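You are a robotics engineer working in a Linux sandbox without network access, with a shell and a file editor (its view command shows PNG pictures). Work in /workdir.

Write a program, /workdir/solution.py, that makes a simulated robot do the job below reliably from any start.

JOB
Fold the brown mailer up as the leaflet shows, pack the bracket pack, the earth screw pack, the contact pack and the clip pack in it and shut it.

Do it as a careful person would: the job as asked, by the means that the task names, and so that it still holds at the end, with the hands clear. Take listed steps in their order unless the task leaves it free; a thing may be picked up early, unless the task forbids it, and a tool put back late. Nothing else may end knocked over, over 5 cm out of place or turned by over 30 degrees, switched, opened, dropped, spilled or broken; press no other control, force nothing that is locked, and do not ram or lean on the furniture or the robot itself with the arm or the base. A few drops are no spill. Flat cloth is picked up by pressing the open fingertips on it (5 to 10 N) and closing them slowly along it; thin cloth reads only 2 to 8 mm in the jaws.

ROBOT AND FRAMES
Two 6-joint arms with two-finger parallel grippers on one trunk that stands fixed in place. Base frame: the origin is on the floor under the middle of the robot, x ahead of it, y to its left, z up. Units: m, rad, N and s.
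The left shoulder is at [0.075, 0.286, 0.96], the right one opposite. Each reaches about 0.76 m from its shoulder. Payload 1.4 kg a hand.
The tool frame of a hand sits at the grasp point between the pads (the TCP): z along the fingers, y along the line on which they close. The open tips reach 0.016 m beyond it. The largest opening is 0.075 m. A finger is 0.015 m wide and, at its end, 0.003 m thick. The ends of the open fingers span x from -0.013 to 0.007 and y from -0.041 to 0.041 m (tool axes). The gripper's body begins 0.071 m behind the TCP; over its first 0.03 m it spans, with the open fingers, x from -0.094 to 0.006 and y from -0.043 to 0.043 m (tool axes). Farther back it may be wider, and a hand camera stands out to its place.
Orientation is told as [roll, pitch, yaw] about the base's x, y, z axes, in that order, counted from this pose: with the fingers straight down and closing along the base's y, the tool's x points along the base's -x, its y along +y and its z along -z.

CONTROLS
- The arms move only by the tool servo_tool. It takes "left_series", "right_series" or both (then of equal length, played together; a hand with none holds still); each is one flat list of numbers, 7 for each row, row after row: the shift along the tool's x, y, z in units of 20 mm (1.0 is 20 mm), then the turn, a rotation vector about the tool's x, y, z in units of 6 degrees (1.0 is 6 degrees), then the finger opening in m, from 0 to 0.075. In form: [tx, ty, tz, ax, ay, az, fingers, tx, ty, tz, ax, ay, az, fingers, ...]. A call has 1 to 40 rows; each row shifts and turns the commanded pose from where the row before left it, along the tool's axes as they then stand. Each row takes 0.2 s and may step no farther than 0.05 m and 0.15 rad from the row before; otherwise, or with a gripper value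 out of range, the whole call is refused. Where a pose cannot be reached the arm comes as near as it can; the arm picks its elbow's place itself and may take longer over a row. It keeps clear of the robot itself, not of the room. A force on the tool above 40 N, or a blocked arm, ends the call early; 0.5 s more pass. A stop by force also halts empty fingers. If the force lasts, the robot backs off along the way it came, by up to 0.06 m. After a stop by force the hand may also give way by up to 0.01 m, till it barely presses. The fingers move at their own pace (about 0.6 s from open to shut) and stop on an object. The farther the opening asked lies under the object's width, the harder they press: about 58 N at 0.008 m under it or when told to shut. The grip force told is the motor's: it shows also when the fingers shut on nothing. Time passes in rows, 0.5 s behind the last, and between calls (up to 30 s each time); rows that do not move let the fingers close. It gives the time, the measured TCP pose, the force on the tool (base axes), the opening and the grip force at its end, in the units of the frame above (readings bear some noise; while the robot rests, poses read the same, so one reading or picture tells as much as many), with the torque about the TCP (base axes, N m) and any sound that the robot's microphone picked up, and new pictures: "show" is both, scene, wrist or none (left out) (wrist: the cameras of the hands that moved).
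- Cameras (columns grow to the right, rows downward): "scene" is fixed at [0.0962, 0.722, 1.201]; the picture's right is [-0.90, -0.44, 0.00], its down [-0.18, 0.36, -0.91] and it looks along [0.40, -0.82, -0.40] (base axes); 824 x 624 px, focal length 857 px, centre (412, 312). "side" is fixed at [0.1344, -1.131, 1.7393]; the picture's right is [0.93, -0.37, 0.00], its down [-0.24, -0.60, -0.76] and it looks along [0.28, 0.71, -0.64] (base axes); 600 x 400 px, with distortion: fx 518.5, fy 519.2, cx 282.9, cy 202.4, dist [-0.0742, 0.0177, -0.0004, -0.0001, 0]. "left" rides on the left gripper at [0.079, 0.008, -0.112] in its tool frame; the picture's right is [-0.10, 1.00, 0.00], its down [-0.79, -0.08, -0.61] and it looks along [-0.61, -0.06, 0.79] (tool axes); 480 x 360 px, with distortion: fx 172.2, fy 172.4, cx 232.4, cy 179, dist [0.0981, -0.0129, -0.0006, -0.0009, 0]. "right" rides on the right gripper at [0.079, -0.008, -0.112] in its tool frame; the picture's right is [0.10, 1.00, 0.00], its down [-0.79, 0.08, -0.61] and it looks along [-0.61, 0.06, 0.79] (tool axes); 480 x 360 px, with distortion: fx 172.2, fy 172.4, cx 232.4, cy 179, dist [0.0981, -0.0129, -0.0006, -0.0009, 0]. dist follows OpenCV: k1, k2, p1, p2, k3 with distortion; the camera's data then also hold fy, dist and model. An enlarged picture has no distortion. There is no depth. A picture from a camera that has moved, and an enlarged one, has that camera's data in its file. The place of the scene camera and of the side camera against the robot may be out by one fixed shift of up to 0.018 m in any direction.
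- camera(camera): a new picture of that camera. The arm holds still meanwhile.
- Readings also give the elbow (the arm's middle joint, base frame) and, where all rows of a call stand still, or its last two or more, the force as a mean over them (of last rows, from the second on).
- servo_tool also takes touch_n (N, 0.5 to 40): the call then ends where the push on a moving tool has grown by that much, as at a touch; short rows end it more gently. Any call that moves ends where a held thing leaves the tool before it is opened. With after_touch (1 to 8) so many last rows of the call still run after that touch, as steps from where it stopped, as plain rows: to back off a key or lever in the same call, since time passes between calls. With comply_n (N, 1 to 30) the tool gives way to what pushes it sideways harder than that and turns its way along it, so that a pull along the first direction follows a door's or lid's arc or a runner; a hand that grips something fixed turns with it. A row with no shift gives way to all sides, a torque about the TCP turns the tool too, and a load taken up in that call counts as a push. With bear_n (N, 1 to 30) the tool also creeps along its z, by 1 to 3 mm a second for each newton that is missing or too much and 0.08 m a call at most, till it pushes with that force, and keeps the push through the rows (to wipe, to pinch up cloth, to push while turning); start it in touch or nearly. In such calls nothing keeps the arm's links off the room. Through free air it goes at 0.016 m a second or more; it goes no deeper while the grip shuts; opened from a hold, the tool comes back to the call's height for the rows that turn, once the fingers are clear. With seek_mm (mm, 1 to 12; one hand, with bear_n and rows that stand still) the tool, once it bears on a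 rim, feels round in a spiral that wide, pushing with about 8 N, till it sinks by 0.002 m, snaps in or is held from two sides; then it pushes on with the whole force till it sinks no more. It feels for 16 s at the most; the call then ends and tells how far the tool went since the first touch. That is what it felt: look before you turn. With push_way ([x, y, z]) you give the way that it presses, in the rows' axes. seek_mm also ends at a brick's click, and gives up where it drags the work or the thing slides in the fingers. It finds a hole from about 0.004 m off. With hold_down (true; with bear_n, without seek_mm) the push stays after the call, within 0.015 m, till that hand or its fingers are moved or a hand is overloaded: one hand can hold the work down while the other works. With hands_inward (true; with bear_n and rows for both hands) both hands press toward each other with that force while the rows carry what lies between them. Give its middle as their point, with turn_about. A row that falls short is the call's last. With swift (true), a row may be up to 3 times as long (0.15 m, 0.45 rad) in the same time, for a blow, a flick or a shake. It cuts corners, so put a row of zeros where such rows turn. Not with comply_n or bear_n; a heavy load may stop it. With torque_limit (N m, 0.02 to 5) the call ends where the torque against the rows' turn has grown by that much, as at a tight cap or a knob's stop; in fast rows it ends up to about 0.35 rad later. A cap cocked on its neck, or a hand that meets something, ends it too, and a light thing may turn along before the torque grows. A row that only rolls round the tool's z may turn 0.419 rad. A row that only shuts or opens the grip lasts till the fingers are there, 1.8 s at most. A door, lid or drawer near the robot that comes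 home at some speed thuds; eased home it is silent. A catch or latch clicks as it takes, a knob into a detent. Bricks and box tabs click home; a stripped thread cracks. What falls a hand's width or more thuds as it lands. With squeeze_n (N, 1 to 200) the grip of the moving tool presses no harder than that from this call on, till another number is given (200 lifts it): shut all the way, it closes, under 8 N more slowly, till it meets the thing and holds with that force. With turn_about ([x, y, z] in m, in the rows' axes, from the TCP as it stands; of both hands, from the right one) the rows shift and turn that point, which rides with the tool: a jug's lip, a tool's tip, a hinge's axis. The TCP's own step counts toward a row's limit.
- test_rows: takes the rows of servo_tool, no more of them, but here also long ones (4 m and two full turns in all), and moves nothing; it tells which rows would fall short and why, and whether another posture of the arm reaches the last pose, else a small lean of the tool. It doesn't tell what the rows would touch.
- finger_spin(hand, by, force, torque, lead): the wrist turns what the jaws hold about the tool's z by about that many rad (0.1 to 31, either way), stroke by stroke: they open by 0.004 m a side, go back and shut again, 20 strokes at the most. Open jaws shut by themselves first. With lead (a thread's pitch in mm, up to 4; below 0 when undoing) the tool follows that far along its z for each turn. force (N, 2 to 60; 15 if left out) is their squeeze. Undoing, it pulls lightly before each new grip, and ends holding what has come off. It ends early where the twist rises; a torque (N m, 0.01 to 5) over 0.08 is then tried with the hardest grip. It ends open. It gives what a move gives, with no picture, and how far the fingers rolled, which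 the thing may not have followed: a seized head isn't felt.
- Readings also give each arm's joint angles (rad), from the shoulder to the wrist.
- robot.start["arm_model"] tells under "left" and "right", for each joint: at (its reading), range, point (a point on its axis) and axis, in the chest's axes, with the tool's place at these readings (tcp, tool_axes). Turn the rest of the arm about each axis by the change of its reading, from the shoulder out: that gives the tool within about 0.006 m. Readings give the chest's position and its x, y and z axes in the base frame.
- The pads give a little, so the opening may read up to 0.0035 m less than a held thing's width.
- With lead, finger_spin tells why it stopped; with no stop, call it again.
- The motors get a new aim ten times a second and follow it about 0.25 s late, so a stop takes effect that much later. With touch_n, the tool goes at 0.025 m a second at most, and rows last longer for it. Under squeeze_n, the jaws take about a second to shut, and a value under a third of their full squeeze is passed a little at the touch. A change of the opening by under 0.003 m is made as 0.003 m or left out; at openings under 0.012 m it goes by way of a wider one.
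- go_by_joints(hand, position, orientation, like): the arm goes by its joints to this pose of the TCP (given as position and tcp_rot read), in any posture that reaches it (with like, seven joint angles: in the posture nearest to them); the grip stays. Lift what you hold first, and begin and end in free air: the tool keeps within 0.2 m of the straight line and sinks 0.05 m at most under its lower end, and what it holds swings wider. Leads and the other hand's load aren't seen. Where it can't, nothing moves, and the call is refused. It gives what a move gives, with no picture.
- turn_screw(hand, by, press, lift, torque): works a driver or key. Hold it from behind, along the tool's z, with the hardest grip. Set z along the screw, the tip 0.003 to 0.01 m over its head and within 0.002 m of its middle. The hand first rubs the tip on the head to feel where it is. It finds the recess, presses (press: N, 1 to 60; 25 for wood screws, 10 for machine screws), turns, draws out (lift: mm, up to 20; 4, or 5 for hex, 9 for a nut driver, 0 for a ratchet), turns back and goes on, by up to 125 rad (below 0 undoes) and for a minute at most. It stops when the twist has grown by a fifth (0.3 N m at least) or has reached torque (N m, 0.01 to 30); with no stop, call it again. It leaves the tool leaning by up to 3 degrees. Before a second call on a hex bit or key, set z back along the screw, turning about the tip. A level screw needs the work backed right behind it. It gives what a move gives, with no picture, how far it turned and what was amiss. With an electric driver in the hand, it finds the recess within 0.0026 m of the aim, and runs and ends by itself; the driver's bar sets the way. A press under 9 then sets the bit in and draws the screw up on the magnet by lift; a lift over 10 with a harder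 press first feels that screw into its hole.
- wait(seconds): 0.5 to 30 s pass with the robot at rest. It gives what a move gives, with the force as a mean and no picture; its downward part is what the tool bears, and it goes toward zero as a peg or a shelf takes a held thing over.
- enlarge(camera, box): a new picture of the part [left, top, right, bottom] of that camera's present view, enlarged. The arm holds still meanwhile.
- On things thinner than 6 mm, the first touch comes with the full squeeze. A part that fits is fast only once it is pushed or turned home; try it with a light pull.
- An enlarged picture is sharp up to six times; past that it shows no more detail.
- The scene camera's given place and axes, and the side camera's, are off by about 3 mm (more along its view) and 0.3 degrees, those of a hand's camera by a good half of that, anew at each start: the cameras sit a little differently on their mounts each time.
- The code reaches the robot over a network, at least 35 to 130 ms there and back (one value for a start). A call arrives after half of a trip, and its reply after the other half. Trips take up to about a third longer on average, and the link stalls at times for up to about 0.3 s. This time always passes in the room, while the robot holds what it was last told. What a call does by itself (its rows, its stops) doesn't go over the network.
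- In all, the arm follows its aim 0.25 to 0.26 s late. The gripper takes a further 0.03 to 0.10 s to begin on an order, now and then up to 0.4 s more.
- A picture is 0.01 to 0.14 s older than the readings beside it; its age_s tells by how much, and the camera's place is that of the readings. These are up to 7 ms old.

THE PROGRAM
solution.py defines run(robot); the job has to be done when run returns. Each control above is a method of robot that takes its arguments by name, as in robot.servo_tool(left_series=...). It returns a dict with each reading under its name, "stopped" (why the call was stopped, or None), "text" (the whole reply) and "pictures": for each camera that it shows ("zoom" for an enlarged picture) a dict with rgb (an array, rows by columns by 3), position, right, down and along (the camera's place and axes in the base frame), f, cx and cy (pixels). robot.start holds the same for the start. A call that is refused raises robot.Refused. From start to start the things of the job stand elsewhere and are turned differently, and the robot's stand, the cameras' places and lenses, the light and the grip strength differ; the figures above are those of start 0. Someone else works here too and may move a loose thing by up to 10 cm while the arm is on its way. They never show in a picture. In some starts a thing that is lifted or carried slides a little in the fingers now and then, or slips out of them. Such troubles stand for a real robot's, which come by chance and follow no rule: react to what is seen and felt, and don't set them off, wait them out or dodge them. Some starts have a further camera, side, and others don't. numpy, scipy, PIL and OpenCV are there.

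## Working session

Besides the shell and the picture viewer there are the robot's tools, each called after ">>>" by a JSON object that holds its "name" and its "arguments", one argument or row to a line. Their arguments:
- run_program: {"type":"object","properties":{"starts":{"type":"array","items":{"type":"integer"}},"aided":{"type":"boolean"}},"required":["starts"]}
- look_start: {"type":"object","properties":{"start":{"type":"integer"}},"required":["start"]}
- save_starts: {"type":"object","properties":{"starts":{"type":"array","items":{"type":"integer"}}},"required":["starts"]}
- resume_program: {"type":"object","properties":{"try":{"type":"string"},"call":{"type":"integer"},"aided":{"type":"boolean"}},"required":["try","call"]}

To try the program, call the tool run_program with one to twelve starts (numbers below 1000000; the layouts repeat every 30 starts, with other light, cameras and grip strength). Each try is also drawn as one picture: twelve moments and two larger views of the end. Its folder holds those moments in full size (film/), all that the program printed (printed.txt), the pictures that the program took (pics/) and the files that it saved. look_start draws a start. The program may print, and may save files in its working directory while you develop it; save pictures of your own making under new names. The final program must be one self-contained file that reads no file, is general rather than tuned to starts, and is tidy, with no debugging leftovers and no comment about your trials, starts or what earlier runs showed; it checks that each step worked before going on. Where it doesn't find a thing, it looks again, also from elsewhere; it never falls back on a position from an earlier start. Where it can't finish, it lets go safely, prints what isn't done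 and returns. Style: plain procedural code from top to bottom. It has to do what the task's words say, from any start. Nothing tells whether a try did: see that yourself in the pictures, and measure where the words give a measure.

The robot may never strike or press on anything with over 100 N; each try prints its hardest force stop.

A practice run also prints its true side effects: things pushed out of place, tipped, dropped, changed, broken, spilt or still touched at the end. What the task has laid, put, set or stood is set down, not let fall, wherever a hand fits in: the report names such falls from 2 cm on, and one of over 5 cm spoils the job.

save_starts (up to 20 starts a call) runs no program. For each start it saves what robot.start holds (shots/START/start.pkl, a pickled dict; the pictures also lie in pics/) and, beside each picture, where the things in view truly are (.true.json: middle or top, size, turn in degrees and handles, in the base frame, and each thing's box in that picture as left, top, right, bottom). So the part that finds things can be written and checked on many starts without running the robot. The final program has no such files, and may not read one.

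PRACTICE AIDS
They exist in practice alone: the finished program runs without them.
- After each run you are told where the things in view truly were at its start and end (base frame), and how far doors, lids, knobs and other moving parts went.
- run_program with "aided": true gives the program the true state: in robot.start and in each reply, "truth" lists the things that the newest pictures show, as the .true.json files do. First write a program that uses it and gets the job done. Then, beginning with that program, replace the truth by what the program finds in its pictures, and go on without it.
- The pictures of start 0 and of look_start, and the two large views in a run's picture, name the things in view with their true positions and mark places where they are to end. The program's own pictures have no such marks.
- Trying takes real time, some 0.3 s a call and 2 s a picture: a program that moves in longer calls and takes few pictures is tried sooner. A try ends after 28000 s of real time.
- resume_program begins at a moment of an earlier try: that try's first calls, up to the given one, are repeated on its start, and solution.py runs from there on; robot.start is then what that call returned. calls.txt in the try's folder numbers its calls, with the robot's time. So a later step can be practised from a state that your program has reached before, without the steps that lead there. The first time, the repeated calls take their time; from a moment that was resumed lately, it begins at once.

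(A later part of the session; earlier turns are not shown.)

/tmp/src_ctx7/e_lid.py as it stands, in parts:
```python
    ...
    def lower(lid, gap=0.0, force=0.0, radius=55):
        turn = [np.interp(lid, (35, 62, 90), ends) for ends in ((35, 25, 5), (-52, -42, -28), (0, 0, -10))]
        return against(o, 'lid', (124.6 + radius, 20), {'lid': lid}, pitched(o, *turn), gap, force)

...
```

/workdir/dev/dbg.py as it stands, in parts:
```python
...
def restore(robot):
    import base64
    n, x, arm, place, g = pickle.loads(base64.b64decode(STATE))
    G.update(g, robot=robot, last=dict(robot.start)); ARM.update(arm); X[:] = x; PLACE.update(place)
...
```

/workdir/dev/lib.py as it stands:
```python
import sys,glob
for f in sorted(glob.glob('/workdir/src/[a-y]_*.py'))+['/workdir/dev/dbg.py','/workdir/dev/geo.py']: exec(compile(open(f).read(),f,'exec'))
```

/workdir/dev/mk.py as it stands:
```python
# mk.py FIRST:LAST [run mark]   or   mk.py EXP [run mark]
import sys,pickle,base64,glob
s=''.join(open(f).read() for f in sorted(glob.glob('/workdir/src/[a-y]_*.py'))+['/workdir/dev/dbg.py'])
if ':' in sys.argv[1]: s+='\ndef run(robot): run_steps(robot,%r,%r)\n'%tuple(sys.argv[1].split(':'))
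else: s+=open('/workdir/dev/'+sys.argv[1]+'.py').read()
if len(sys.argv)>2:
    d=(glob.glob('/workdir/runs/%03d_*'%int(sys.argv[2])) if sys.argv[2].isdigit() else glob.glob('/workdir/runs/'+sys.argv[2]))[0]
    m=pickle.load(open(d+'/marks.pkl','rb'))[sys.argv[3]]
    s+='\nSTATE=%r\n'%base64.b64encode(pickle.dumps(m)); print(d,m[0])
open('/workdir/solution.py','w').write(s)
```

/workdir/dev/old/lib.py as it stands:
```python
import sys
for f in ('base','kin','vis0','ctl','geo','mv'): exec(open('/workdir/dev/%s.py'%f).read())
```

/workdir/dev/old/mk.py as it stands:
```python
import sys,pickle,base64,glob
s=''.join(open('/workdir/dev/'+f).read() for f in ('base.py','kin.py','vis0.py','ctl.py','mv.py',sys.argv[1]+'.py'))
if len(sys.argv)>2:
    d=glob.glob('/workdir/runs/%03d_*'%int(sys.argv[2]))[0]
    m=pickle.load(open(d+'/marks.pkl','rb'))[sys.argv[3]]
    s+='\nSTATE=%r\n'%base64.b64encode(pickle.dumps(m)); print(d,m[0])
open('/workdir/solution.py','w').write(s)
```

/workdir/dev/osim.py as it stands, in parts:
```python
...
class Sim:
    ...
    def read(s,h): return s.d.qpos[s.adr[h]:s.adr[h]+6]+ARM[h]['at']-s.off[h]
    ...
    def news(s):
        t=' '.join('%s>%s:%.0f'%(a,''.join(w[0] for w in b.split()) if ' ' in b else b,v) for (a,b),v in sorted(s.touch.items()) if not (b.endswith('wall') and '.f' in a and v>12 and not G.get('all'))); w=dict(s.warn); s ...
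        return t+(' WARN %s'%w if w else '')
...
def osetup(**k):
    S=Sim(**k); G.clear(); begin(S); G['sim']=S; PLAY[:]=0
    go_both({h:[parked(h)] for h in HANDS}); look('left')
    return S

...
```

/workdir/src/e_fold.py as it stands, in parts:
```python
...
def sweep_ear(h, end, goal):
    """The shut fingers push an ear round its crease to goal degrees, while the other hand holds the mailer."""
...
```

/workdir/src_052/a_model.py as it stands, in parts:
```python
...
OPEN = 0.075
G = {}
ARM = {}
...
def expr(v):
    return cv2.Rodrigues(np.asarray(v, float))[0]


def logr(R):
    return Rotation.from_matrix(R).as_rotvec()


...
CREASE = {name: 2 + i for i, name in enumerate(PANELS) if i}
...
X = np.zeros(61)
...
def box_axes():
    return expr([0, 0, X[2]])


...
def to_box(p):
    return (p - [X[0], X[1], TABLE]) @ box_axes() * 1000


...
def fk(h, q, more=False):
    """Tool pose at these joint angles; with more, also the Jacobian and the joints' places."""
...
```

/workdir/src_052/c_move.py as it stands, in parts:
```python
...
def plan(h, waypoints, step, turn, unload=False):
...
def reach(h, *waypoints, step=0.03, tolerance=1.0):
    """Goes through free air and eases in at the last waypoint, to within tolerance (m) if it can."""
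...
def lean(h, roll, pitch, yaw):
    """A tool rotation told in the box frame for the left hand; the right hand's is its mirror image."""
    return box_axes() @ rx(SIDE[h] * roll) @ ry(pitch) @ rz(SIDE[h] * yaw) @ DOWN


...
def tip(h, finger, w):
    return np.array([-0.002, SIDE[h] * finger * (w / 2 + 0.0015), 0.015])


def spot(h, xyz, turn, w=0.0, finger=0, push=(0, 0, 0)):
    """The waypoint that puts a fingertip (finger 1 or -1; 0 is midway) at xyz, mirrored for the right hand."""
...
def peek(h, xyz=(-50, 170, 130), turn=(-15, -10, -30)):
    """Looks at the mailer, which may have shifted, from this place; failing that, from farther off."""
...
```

View /workdir/runs/052_start20/film.png

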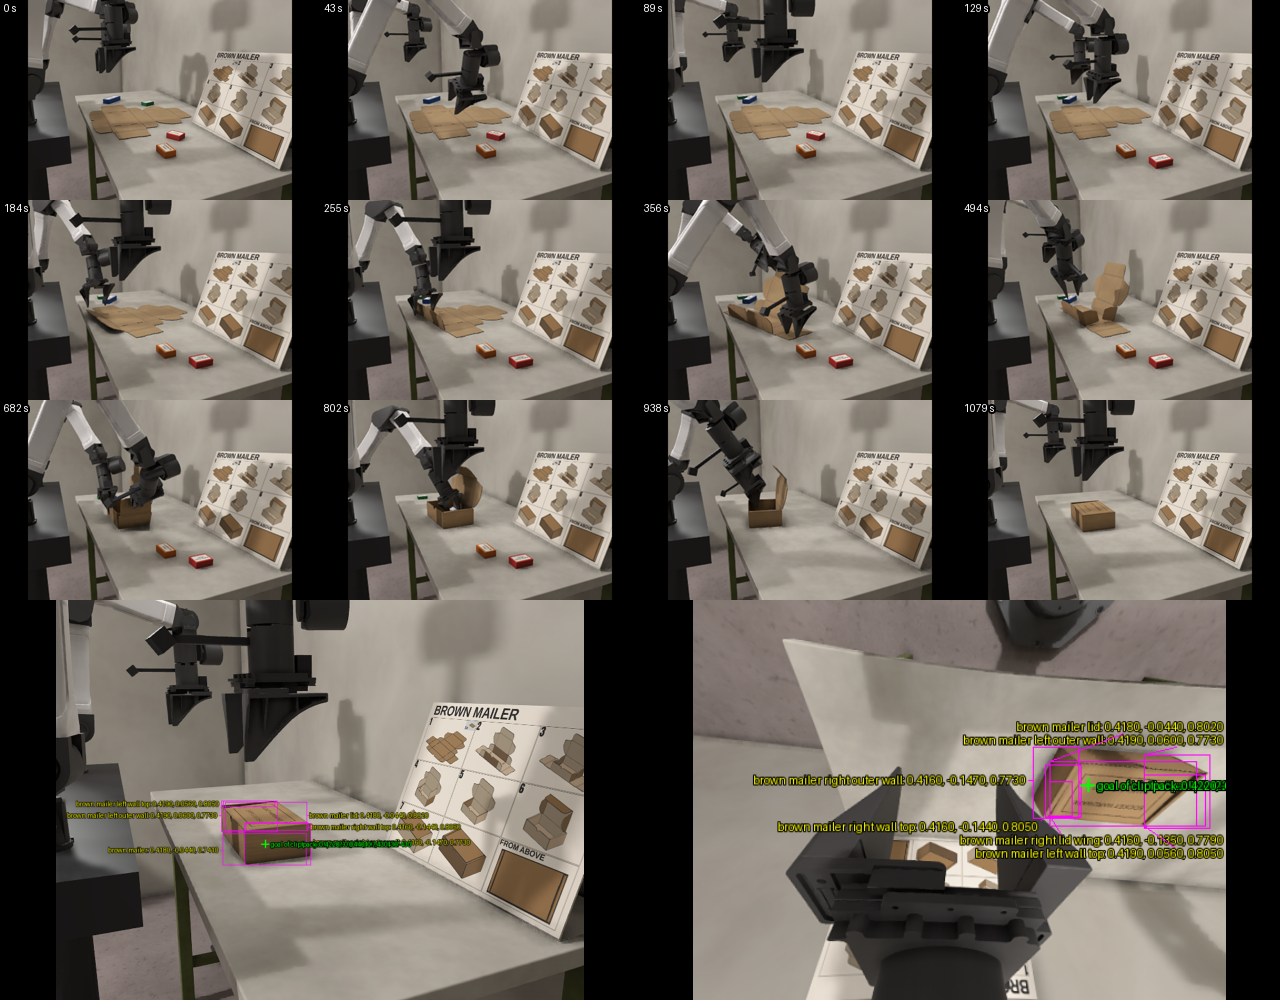

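```bash
cd /workdir; sed -n '/MARK survey/,/look#40/p' runs/052_start9/printed.txt | grep -E "look|MARK|behind|done|grip|STOP|resync" | cut -c1-165
```

```text
MARK survey 31 t=57  | 495 137 0 a-54 t0
 look#12 r OK 0.81 4 moved [ 0.7  1.6 -0.5] err [-11.  -3.  -1.] 
 look#13 l OK 0.88 0 moved [-0.3  0.1 -0.2] err [-10.  -4.  -1.] 
 look#14 l OK 0.96 1 moved [ 1.3 -1.8 -0.8] err [-10.  -2.  -1.] 
 look#15 l OK 0.96 5 moved [ -6.1 -20.1  -0. ] err [-12.  -2.  -1.] 
 look#16 l OK 0.93 1 moved [ 1.4 -1.6  0.1] err [-13.  -1.  -1.] 
 look#17 l OK 0.96 2 moved [-3.7 -3.9 -0.2] err [-11.  -2.  -1.] 
MARK prepare 70 t=137  | 424 25 1 a12 t0
 look#18 l OK 0.87 3 moved [ 1.  -1.4 -0.8] err [-12.  -2.  -1.] 
done l [-54.3  65.5  91.2] e [-1  0 -1] w73.8 fwa=21 | 422 24 1 a12 t0 
 look#19 l OK 0.98 6 moved [2.1 0.5 0.7] err [-11.  -2.  -1.] fwa=24/21
MARK front 89 t=170 fwa=21 | 422 24 1 a12 t0
 look#20 l OK 0.92 3 moved [ 1.1  0.  -0.6] err [-11.  -2.  -1.] 
done l [-49.   66.4  89.5] e [-1  1 -2] w75.0 fwa=36 | 425 24 1 a12 t0 
 look#21 l OK 0.93 5 moved [-3.4 -0.9  0. ] err [-12.  -1.  -1.] fwa=37/36
MARK front 107 t=200 fwa=36 | 425 24 1 a12 t0
 look#22 l OK 0.92 3 moved [ 1.   0.5 -0.4] err [-13.  -1.  -1.] 
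done l [-41.   64.8  91.5] e [0 0 0] w75.0 fwa=74 | 424 24 1 a12 t0 
 look#23 l OK 0.93 4 moved [-0.5 -0.9  0.4] err [-12.  -1.  -1.] fwa=74/74
MARK front 125 t=233 fwa=74 | 424 24 1 a12 t0
 look#24 l OK 0.92 3 moved [ 0.8  0.2 -0.4] err [-12.  -1.  -1.] 
40 l [-22.7  68.6   9.9] e [0 0 0] w23.7 fwa=132 | 424 24 0 a12 t0  STOP stopped in row 1 (left hand): the held thing left the tool; the commanded pose is now the me
 resync l True [-4.  1.  6.]
done l [-15.2  66.7  93. ] e [0 1 1] w74.1 fwa=77 | 425 24 1 a12 t0 
 look#25 l OK 0.87 4 moved [-1.2 -0.4  0.2] err [-12.  -1.  -1.] fwa=77/77
MARK front 144 t=266 fwa=77 | 425 24 1 a12 t0
MARK fold_front_wall 144 t=266 fwa=77 | 425 24 1 a12 t0
 resync r True [ 1. -1. -0.]
 look#26 r OK 0.92 6 moved [ 0.2  0.3 -1.2] err [-13.  -2.  -1.] 
grip r [-65.8  -0.6  18.9] e [ 0  1 -1] w2.4 fwa=76 | 424 24 1 a12 t0 
 look#27 l OK 0.95 0 moved [-1.9 -0.1  0.3] err [-16.  -1.  -2.] 
 look#28 l OK 0.88 6 moved [  0.1 -10.8   0.7] err [-12.  -4.  -1.] bwa=62/? li=1/? lowa=-0/-4
MARK forked 184 t=342 lowa=-4 | 404 -9 2 a21 t1
behind l [118.5  64.8  61.4] e [-2  0  1] w0.0 bwa=62 | 404 -9 2 a21 t1 
done l [110.9 209.  168.2] e [ 1 -1 -3] w0.0 lbea=-20 rbea=-20 | 404 -9 2 a21 t1 
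 look#29 l OK 0.88 7 moved [ 0.6 -0.4 -0.5] err [-12.  -3.  -1.] bwa=88/? li=3/?
MARK fold_back_wall 195 t=371 rbea=-20 | 404 -9 2 a21 t1
 look#30 l OK 0.78 4 moved [1.6 2.3 0.4] err [-13.  -5.  -0.] 
grip l [-65.7  46.5  19.5] e [ 0  2 -2] w2.1 bwa=88 fwa=76 lbea=-20 lowa=-2 | 401 -10 2 a22 t1  TIGHT l3:0.60
 look#31 r OK 0.83 2 moved [-8.3  3.   0.9] err [-10.  -3.  -1.] fwa=77/73
behind r [ 96.4 130.3  34.4] e [0 0 2] w0.0 bwa=87 fwa=73 lowa=-3 rbea=-20 | 416 0 5 a-11 t3 
done r [ 33.8 132.6  72.2] e [3 2 3] w0.0 fwa=73 lowa=-2 rbea=88 | 415 1 4 a-11 t2  TIGHT r3:0.51
 look#32 r OK 0.81 1 moved [ 2.  -1.3  0.6] err [-9. -3. -1.] fwa=77/73 bwa=68/71 rbea=91/88
 look#33 r OK 0.89 2 moved [-2.1  5.4  0.1] err [-8. -4. -1.] fwa=77/73
behind r [-93.3 138.2  33.8] e [-2  1 -1] w0.0 bwa=71 fwa=73 lowa=-2 rbea=88 | 431 -1 4 a6 t3  TIGHT r3:0.47
done r [-32.3 133.3  83.6] e [5 1 2] w0.0 bwa=71 fwa=73 lowa=-4 rbea=88 rfea=84 | 438 5 5 a8 t2 
 look#34 r OK 0.92 4 moved [-14.5  -2.3   0.2] err [-8. -5. -2.] fwa=77/73 bwa=72/71 lowa=-0/-4 rfea=87/84
MARK fold_right_ears 234 t=439 bwa=72 fwa=72 lowa=-4 rbea=88 rfea=84 | 445 3 2 a8 t1
 look#35 r FAILED 0.60 9 moved [ 0.1  0.  -0.3] err [-15.  -3.  -2.] fwa=77/72 rfea=87/84 rbea=91/88
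 look#36 r OK 0.85 3 moved [-6.7  3.3  0. ] err [-10.  -5.  -1.] fwa=77/72 rfea=87/84 rbea=91/88
 look#37 r OK 0.65 9 moved [ 5.6 -4.7 -0.8] err [-14.  -3.  -2.] fwa=76/72 rfea=87/84 rbea=91/88
grip r [-64.6  44.2  21.1] e [1 1 0] w2.1 bwa=72 fwa=76 rbea=88 rfea=84 | 443 3 2 a8 t1 
 look#38 l OK 0.86 1 moved [ 0.9 -0.6 -0.1] err [-12.  -1.  -1.] lowa=-0/-4 rfea=87/84 rbea=91/88
done l [ 61.7 227.4 167.2] e [ 2 -2 -4] w0.0 bwa=89 fwa=75 rbea=88 rfea=84 | 424 2 2 a-6 t1 
 look#39 l OK 0.86 0 moved [-0.8 -0.2 -0. ] err [-12.  -1.  -0.] bwa=90/89 rfea=87/84 rbea=91/88
behind l [ 89.3 131.2  26.4] e [-5  1 -8] w0.0 fwa=75 lbea=-33 lowa=-3 rbea=88 rfea=84 | 425 0 2 a-7 t1 
done l [ 37.3 134.7  74.4] e [8 0 7] w0.0 fwa=75 lbea=-20 lowa=-2 rbea=88 rfea=84 | 425 0 2 a-7 t1 
 look#40 l OK 0.92 1 moved [-5.9  0.7 -0.1] err [-11.  -1.  -1.] bwa=82/80 lbea=-25/? rfea=87/84 rbea=91/88
```

```bash
cd /workdir; for s in 20 0; do echo "== $s"; sed -n '/MARK fold_front_wall/,/MARK fold_left_ears/p' runs/052_start$s/printed.txt | grep -E "look|MARK|behind|STOP" | cut -c1-150; done
```

```text
== 20
MARK fold_front_wall 150 t=277 fwa=80 | 400 24 0 a9 t0
 look#25 r OK 0.81 7 moved [-1.5 -3.4 -1.1] err [2. 4. 0.] 
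 look#26 l OK 0.92 1 moved [ 2.8  1.2 -0.2] err [-0.  1.  0.] 
 look#27 l OK 0.85 5 moved [ -0.3 -10.4   0.7] err [ 4. -1.  0.] bwa=60/? li=3/? lowa=0/-4
MARK forked 197 t=363 lowa=-4 | 385 -15 2 a20 t1
behind l [121.2  63.7  60.5] e [-1 -1  2] w0.0 bwa=61 | 385 -15 2 a20 t1  TIGHT l3:0.60
 look#28 l OK 0.87 5 moved [ 1.2 -0.2 -0.6] err [ 3. -0.  0.] bwa=88/? li=2/?
MARK fold_back_wall 208 t=393 rbea=-17 | 385 -15 1 a20 t1
 look#29 l OK 0.86 5 moved [1.4 1.9 0.6] err [ 3. -2.  1.] 
 look#30 r OK 0.91 1 moved [-3.7 -3.1  0.4] err [ 2. -0.  0.] 
behind r [ 94.1 130.9  31.9] e [-2  0  0] w0.0 bwa=87 fwa=77 lowa=-2 rbea=-16 | 401 2 2 a-12 t1 
 look#31 r OK 0.90 4 moved [ -3.3 -10.1   0.1] err [4. 0. 0.] bwa=89/88 rbea=55/?
behind r [ 40.4 139.7  33.4] e [-1  1  0] w0.0 fwa=80 rbea=50 | 401 12 1 a-11 t0  TIGHT r3:0.48
 look#32 r OK 0.94 1 moved [-0.9  2.3  0. ] err [ 4.  1. -0.] bwa=73/73 rbea=91/?
 look#33 r OK 0.95 1 moved [ 1.9 -2.9  0.3] err [4. 0. 0.] 
behind r [-90.2 138.1  36.3] e [0 1 0] w0.0 bwa=73 fwa=78 rbea=88 | 414 2 2 a5 t1  TIGHT r3:0.51
 look#34 r OK 0.95 3 moved [-14.9  -1.2  -0. ] err [ 5. -1. -0.] bwa=75/73 lowa=0/-3 rfea=87/86
MARK fold_right_ears 259 t=486 bwa=73 fwa=77 lowa=-3 rbea=88 rfea=86 | 426 13 2 a8 t1
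 look#35 r OK 0.83 12 moved [-3.9 -0.9 -1.4] err [ 2. -4. -1.] rbea=91/88
 look#36 l OK 0.85 1 moved [ 1.7 -4.1 -0.6] err [2. 1. 0.] lowa=0/-3 rbea=91/88
 look#37 l OK 0.82 0 moved [-0.5  0.6  0. ] err [2. 1. 1.] bwa=90/89 rbea=91/88
behind l [ 87.3 132.6  24.2] e [ -5   0 -10] w0.0 fwa=78 lbea=-29 rbea=87 rfea=86 | 411 0 1 a-8 t0 
 look#38 l OK 0.93 1 moved [-6.7  1.1 -0.1] err [3. 1. 0.] bwa=83/81 lbea=-19/? rbea=91/87
behind l [ 97.  129.6  25.1] e [-1 -1 -5] w0.0 fwa=77 lbea=-11 rbea=87 rfea=86 | 411 -1 1 a-8 t0 
 look#39 l OK 0.93 0 moved [-2.3  0.4  0.3] err [ 2.  1. -0.] bwa=71/71 lbea=88/? rbea=91/87
behind l [-92.5 139.   34.3] e [-3 -1 -2] w0.0 fwa=77 lbea=87 rbea=87 rfea=86 | 412 -1 1 a-8 t0 
 look#40 l OK 0.93 1 moved [-6.5  0.7 -0.1] err [ 2.  2. -0.] bwa=70/71 lfea=83/83 rbea=91/87
 look#41 l OK 0.94 0 moved [ 1.9 -0.1  0.1] err [ 2.  1. -0.] bwa=89/89 rbea=91/87
MARK fold_left_ears 314 t=598 bwa=89 fwa=77 lfea=83 rbea=87 rfea=86 | 414 -3 1 a-9 t0
== 0
MARK fold_front_wall 173 t=310 fwa=80 | 456 13 1 a17 t0
 look#29 r OK 0.93 1 moved [-0.4 -0.3 -0. ] err [-3.  5. -1.] 
 look#30 l OK 0.95 0 moved [-0.6  2.6  0.1] err [-4.  3.  1.] 
 look#31 l OK 0.91 3 moved [ -2.9 -10.   -0. ] err [0. 2. 0.] bwa=62/? li=1/? lowa=-0/-3
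MARK forked 217 t=390 lowa=-3 | 396 -17 2 a20 t1
behind l [119.7  64.4  60.4] e [-1 -1  0] w0.0 bwa=62 | 396 -17 2 a20 t1 
 look#32 l OK 0.93 4 moved [ 0.9 -0.3 -0.5] err [-0.  3.  1.] bwa=88/? li=3/?
MARK fold_back_wall 228 t=419 rbea=-18 | 396 -17 2 a20 t1
 look#33 l OK 0.82 5 moved [2.3 1.7 0.9] err [-1.  1.  1.] 
 look#34 r OK 0.89 1 moved [-5.3 -2.3 -0.5] err [-1.  4.  0.] 
behind r [ 94.9 133.1  32.4] e [-1 -2  0] w0.0 bwa=87 fwa=78 lowa=-2 rbea=-16 | 406 -3 3 a-12 t1 
 look#35 r OK 0.90 0 moved [ 2.6 -1.   0.5] err [1. 5. 0.] bwa=74/72 rbea=88/87
 look#36 r OK 0.97 1 moved [-0.7 -0.4  0.2] err [2. 3. 0.] 
behind r [-89.7 138.3  35.3] e [ 0  1 -1] w0.0 bwa=72 fwa=79 lowa=-3 rbea=87 | 420 -3 2 a5 t1  TIGHT r3:0.45
 look#37 r OK 0.96 2 moved [-14.   -0.5  -0.1] err [ 1.  4. -0.] bwa=72/72 lowa=-0/-4 rfea=88/87
MARK fold_right_ears 267 t=488 bwa=73 fwa=78 lowa=-4 rbea=87 rfea=87 | 435 5 2 a8 t1
 look#38 r OK 0.85 11 moved [-7.5 -3.3 -1. ] err [-1.  3. -1.] 
 look#39 l OK 0.88 1 moved [ 3.1 -0.6 -0.5] err [-1.  4.  1.] lowa=-0/-4
 look#40 l OK 0.88 0 moved [-0.1  0.5  0.1] err [-2.  5.  1.] bwa=90/88
behind l [ 87.2 131.8  24.4] e [ -6   0 -10] w0.0 fwa=79 lbea=-30 rbea=86 rfea=87 | 411 -7 1 a-8 t0 
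 look#41 l OK 0.98 2 moved [-5.5  1.7 -0.2] err [-2.  5.  0.] bwa=81/79 lbea=-17/?
behind l [ 96.9 131.   23.3] e [-1 -1 -5] w0.0 fwa=79 lbea=-12 rbea=86 rfea=87 | 413 -9 1 a-9 t0 
 look#42 l OK 0.94 1 moved [-3.5  0.4  0.3] err [-2.  4.  1.] bwa=71/70 lbea=88/?
behind l [-90.4 138.7  35.4] e [-1 -1 -1] w0.0 bwa=70 fwa=78 rbea=86 rfea=87 | 413 -8 1 a-9 t0 
 look#43 l OK 0.95 0 moved [-3.8  0.4 -0. ] err [-1.  4.  0.] bwa=70/70 lfea=81/81
 look#44 l OK 0.94 2 moved [ 2.  -0.6  0.1] err [-3.  5.  0.] bwa=90/89
MARK fold_left_ears 322 t=598 bwa=89 fwa=78 lfea=81 rbea=86 rfea=87 | 415 -9 1 a-9 t0
```

```bash
cd /workdir; cat > /tmp/t5.py <<'EOF'
exec(open('/workdir/dev/lib.py').read()); exec(open('/workdir/dev/osim.py').read())
Sim.Refused=KeyError
h=sys.argv[1]; yaw=float(sys.argv[2])
S=osetup(box=(.411,0,yaw),mu=.6,lock={'front wall':78,'back wall':89},folds={h+' back ear':float(sys.argv[3])},load=2)
G['front']=.25; peek(h); X[CREASE[h+' back ear']]=np.radians(-15)
run0=S.run
def run(T,q1=None):
    run0(T,q1); p,R=fk(h,S.read(h)); c,Rc=S.cmd[h]
    print(to_box(p+R@tip(h,0,0)).round(), to_box(c+Rc@tip(h,0,0)).round(),'w%.0f'%(2e3*S.d.qpos[S.adr[h]+6]),S.news())
S.run=run
_n=note
def note(t,*a):
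    _n(t,*a); sys.exit()
sweep_ear(h,'back',155)
EOF
python /tmp/t5.py left -8 -18
```

```text
[-46. 168. 132.] [-40. 166. 127.] w50 
[-36. 168. 131.] [-38. 170. 126.] w25 
[-30. 171. 131.] [-23. 170. 125.] w0 
[-16. 172. 129.] [ -8. 171. 125.] w-0 
[ -2. 173. 128.] [  7. 172. 124.] w-0 
[ 13. 174. 127.] [ 22. 173. 124.] w-0 
[ 28. 175. 127.] [ 37. 174. 123.] w-0 
[ 43. 176. 126.] [ 53. 175. 123.] w-0 
[ 58. 177. 125.] [ 68. 176. 122.] w-0 
[ 74. 177. 125.] [ 84. 177. 121.] w-0 
[ 89. 178. 124.] [ 99. 179. 121.] w-0 
[ 97. 179. 117.] [100. 179.  85.] w-0 
[ 99. 178.  96.] [ 99. 179.  59.] w-0 
[101. 178.  70.] [ 98. 179.  32.] w-0 
[ 99. 177.  48.] [102. 150.  50.] w-0 
[ 92. 157.  33.] [ 99. 138.  45.] w-0 
[ 93. 141.  36.] [ 98. 132.  42.] w-0 
[ 94. 135.  35.] [ 98. 130.  41.] w-0 
[ 94. 133.  34.] [ 98. 130.  41.] w-0 l.f+1.1>lbe:0
[ 94. 133.  34.] [ 98. 130.  41.] w-0 
behind l [ 93.7 132.6  33.8] e [0 0 1] w0.0 bwa=89 fwa=78 lbea=-18 | 411 0 0 a-8 t0  :: 
```

```bash
cd /workdir; cat > dev/e32.py <<'EOF'
def run(robot):
    restore(robot); h='left'; X0=X.copy(); A0=copy.deepcopy(ARM[h])
    reach(h, spot(h,(-55,65,100),(-22,0,-90),OPEN)); A0=copy.deepcopy(ARM[h]); seen=set()
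    for roll in (-22,-12):
      for yaw in (0,10,22):
        out=''
        for x in (0.345,0.355,0.365,0.375,0.385):
            X[:3]=x,0.02,np.radians(yaw); ARM[h]=copy.deepcopy(A0)
            def rolled(deg, z, w, force=0):
                axis = np.cross(box_axes() @ (-1,0,0), (0, 0, 1))
                p, R, _, push = spot(h, (-53,65,z), expr(axis * np.radians(deg)) @ lean(h, roll,0,-90), w, 1, (0, 0, -force))
                return p, R, w, push * (1, 1, 1, 0.7 if deg < -2 else 1)
            c=plan(h,[rolled(-3,12,OPEN),rolled(-3,3,OPEN),rolled(-3,3,0.072,20)],.03,.13)[-1]
            p0,R0=A0['cmd']; row=[*((c[0]-p0)@R0/.02),*(logr(R0.T@c[1])/np.radians(6)),OPEN]
            t=robot.test_rows(left_series=[float(v) for v in row])['text']
            t=' '.join(l for l in t.split('\n') if not l.startswith(('t:','truth','chest','right','left_')))
            k=t[:60]
            if k not in seen and len(seen)<3: seen.add(k); print(t[:500])
            out+=' %.3f:%s'%(x,'BAD' if 'short' in t and 'no row' not in t.lower() else 'ok')+'(%d)'%len(t)
        print(roll,yaw,out,ARM[h]['q'].round(2))
EOF
python dev/mk.py e32 052_start15 prepare; sed -n '/look#30/,/look#32/p' runs/052_start20/printed.txt | cut -c1-150
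```

```text
/workdir/runs/052_start15 81
 look#30 r OK 0.91 1 moved [-3.7 -3.1  0.4] err [ 2. -0.  0.] 
behind r [ 94.1 130.9  31.9] e [-2  0  0] w0.0 bwa=87 fwa=77 lowa=-2 rbea=-16 | 401 2 2 a-12 t1 
30 r [ 43.  139.6  26.6] e [-4 -2 -1] w0.0 fwa=78 lowa=-2 rbea=30 | 396 0 2 a-14 t0 
90 r [ 37.4 116.4  34.1] e [ 12 -10   2] w0.0 bwa=93 fwa=80 rbea=51 | 391 5 1 a-13 t0  TIGHT r3:0.55
135 r [40.9 87.7 31.7] e [  7 -11  -2] w0.0 bwa=92 fwa=80 rbea=96 rlwi=8 | 401 15 1 a-9 t0  TIGHT r3:0.56
follow 3.5 r [47.4 85.7 30.2] e [  7 -15  -3] w0.0 bwa=92 fwa=80 rbea=90 rlwi=5 | 403 17 0 a-8 t0 
follow 4.5 r [52.5 81.1 29.2] e [  8 -14  -3] w0.0 bwa=92 fwa=80 rbea=90 rlwi=5 | 405 20 1 a-7 t0 
follow 4.4 r [52.5 80.8 29.2] e [  8 -14  -3] w0.0 bwa=92 fwa=80 rbea=89 rlwi=5 | 406 20 0 a-7 t0 
done r [ 30.9 133.1  70.6] e [1 1 2] w0.0 fwa=80 rbea=50 | 402 14 1 a-11 t0  TIGHT r3:0.54
 look#31 r OK 0.90 4 moved [ -3.3 -10.1   0.1] err [4. 0. 0.] bwa=89/88 rbea=55/?
behind r [ 40.4 139.7  33.4] e [-1  1  0] w0.0 fwa=80 rbea=50 | 401 12 1 a-11 t0  TIGHT r3:0.48
79 r [ 21.6 108.9  34.2] e [-3  4  4] w0.0 bwa=84 fwa=80 rbea=87 | 402 12 1 a-11 t0  TIGHT r3:0.60
115 r [22.7 82.4 36.9] e [-3  6  4] w0.0 bwa=82 fwa=80 rbea=116 | 402 12 1 a-11 t0  TIGHT r3:0.59
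141 r [36.2 72.5 34.3] e [0 0 1] w0.0 bwa=75 fwa=79 rbea=132 | 402 11 1 a-11 t0 
follow 1.5 r [41.9 68.4 31.9] e [-1 -1  0] w0.0 bwa=73 fwa=79 rbea=141 | 403 11 1 a-11 t0 
follow 2.4 r [48.  63.2 32.8] e [1 0 2] w0.0 bwa=73 fwa=79 rbea=152 | 403 11 1 a-11 t0 
follow 2.7 r [47.9 63.7 32. ] e [1 0 1] w0.0 bwa=73 fwa=79 rbea=152 | 403 11 1 a-11 t0 
done r [ 36.2 137.7  68.5] e [ 6 -3  1] w0.0 fwa=79 rbea=88 | 403 10 1 a-11 t0  TIGHT r3:0.58
 look#32 r OK 0.94 1 moved [-0.9  2.3  0. ] err [ 4.  1. -0.] bwa=73/73 rbea=91/?
```

>>> {"name": "resume_program", "arguments": {
  "try": "052_start15",
  "call": 81,
  "aided": true
}}

```text
start 15: the program ran to its end; ended at 150 s after 31 calls; force stops 0; side effects: none; picture: runs/053_start15/film.png
truly, at the start (base frame, m): brown mailer middle [0.321, -0.01, 0.741], turned -97.0 degrees; bracket pack middle [0.215, 0.449, 0.752], turned -86.0 degrees; brown mailer inside top [0.325, -0.011, 0.743], turned -97.0 degrees; earth screw pack middle [0.39, 0.341, 0.749], turned 63.0 degrees; contact pack middle [0.346, -0.305, 0.75], turned -23.0 degrees; clip pack middle [0.22, -0.306, 0.749], turned 161.0 degrees; brown mailer left inner wall middle [0.347, 0.192, 0.741], turned to 0.0 degrees (shut 90.0, open 0.0); brown mailer left wall top middle [0.343, 0.158, 0.741], turned to 0.0 degrees (shut 90.0, open 0.0); brown mailer left outer wall middle [0.338, 0.123, 0.741], turned to 0.0 degrees (shut 90.0, open 0.0); brown mailer left front ear middle [0.246, 0.128, 0.741], turned to -0.0 degrees (shut 90.0, open 0.0); brown mailer left back ear middle [0.428, 0.104, 0.741], turned to 0.0 degrees (shut 90.0, open 0.0); brown mailer front wall middle [0.229, 0.001, 0.741], turned to 0.0 degrees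 (shut 90.0, open 0.0); brown mailer right front ear middle [0.214, -0.125, 0.741], turned to -0.0 degrees (shut 90.0, open 0.0); brown mailer right outer wall middle [0.304, -0.144, 0.741], turned to 0.0 degrees (shut 90.0, open 0.0); brown mailer right wall top middle [0.299, -0.179, 0.741], turned to 0.0 degrees (shut 90.0, open 0.0); brown mailer back wall middle [0.413, -0.022, 0.741], turned to -0.0 degrees (shut 90.0, open 0.0)
truly, at the end (base frame, m): brown mailer middle [0.351, 0.012, 0.742], turned -88.0 degrees; bracket pack middle [0.215, 0.449, 0.752], turned -86.0 degrees; brown mailer inside top [0.355, 0.013, 0.743], turned -88.0 degrees; earth screw pack middle [0.39, 0.341, 0.749], turned 63.0 degrees; contact pack middle [0.423, -0.342, 0.75], turned 0.0 degrees; clip pack middle [0.333, -0.418, 0.749], turned -136.0 degrees; brown mailer left front ear middle [0.255, 0.136, 0.742], turned to 0.0 degrees (shut 90.0, open 0.0); brown mailer left outer wall middle [0.346, 0.147, 0.742], turned to 0.0 degrees (shut 90.0, open 0.0); brown mailer front wall middle [0.259, 0.009, 0.742], turned to 0.0 degrees (shut 90.0, open 0.0); brown mailer left wall top middle [0.344, 0.182, 0.742], turned to -0.1 degrees (shut 90.0, open 0.0); brown mailer left inner wall middle [0.343, 0.216, 0.742], turned to 0.1 degrees (shut 90.0, open 0.0); brown mailer left back ear middle [0.438, 0.144, 0.742], turned to 0.0 degrees (shut 90.0, open 0.0); brown mailer back wall middle [0.445, 0.016, 0.742], turned to -0.0 degrees (shut 90.0, open 0.0); brown mailer right front ear middle [0.265, -0.119, 0.742], turned to 0.0 degrees (shut 90.0, open 0.0); brown mailer right outer wall middle [0.357, -0.122, 0.742], turned to -0.0 degrees (shut 90.0, open 0.0); brown mailer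 left lid wing middle [0.532, 0.135, 0.742], turned to 0.0 degrees (shut 90.0, open 0.0)
truly, parts that move: brown mailer left inner wall turns from 90 (shut) to 0 (open) degrees: 0 at the start, 0 to 0.1 on the way, 0.1 at the end; brown mailer left wall top turns from 90 (shut) to 0 (open) degrees: 0 at the start, -0.1 to 0 on the way, -0.1 at the end; brown mailer left outer wall turns from 90 (shut) to 0 (open) degrees: 0 at the start, 0 to 0 on the way, 0 at the end; brown mailer left front ear turns from 90 (shut) to 0 (open) degrees: -0 at the start, -0 to -0 on the way, 0 at the end; brown mailer left back ear turns from 90 (shut) to 0 (open) degrees: 0 at the start, 0 to 0 on the way, 0 at the end; brown mailer front wall turns from 90 (shut) to 0 (open) degrees: 0 at the start, 0 to 0 on the way, 0 at the end; brown mailer right front ear turns from 90 (shut) to 0 (open) degrees: -0 at the start, -0 to -0 on the way, 0 at the end; brown mailer right outer wall turns from 90 (shut) to 0 (open) degrees: 0 at the start, 0 to 0 on the way, -0 at the end
left hand would fall short: row 1 (row 1: the arm would meet the robot's body; short by 0.046 m and 0.087 rad; no clear posture reaches the last pose from here; it does with the tool turned by [-0.052, 0.506, -0.105] rad about the base axes)
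every row is in reach
-22 0  0.345:BAD(241) 0.355:BAD(241) 0.365:BAD(241) 0.375:ok(21) 0.385:ok(21) [ 0.71  0.39  2.38  0.03  1.33 -0.77]
-22 10  0.345:BAD(158) 0.355:BAD(240) 0.365:BAD(240) 0.375:BAD(240) 0.385:ok(21) [ 0.79  0.39  2.39 -0.04  1.41 -0.52]
-22 22  0.345:BAD(160) 0.355:BAD(240) 0.365:BAD(239) 0.375:BAD(239) 0.385:BAD(159) [ 0.88  0.41  2.36 -0.06  1.52 -0.24]
-12 0  0.345:BAD(240) 0.355:BAD(241) 0.365:ok(21) 0.375:ok(21) 0.385:ok(21) [ 0.79  0.45  2.25  0.21  1.48 -0.71]
-12 10  0.345:BAD(241) 0.355:BAD(240) 0.365:BAD(240) 0.375:ok(21) 0.385:ok(21) [ 0.85  0.47  2.23  0.19  1.52 -0.48]
-12 22  0.345:BAD(237) 0.355:BAD(237) 0.365:BAD(159) 0.375:ok(21) 0.385:ok(21) [ 0.91  0.5   2.16  0.21  1.58 -0.21]
```

```bash
cd /workdir && ls && wc -l src/*.py
```

```text
dev
pics
runs
shots
solution.py
src
src_052
src_ctx8
start0
  229 src/a_model.py
  341 src/b_see.py
  240 src/c_move.py
  263 src/d_pack.py
  518 src/e_fold.py
  161 src/f_lid.py
   37 src/g_run.py
 1789 total
```

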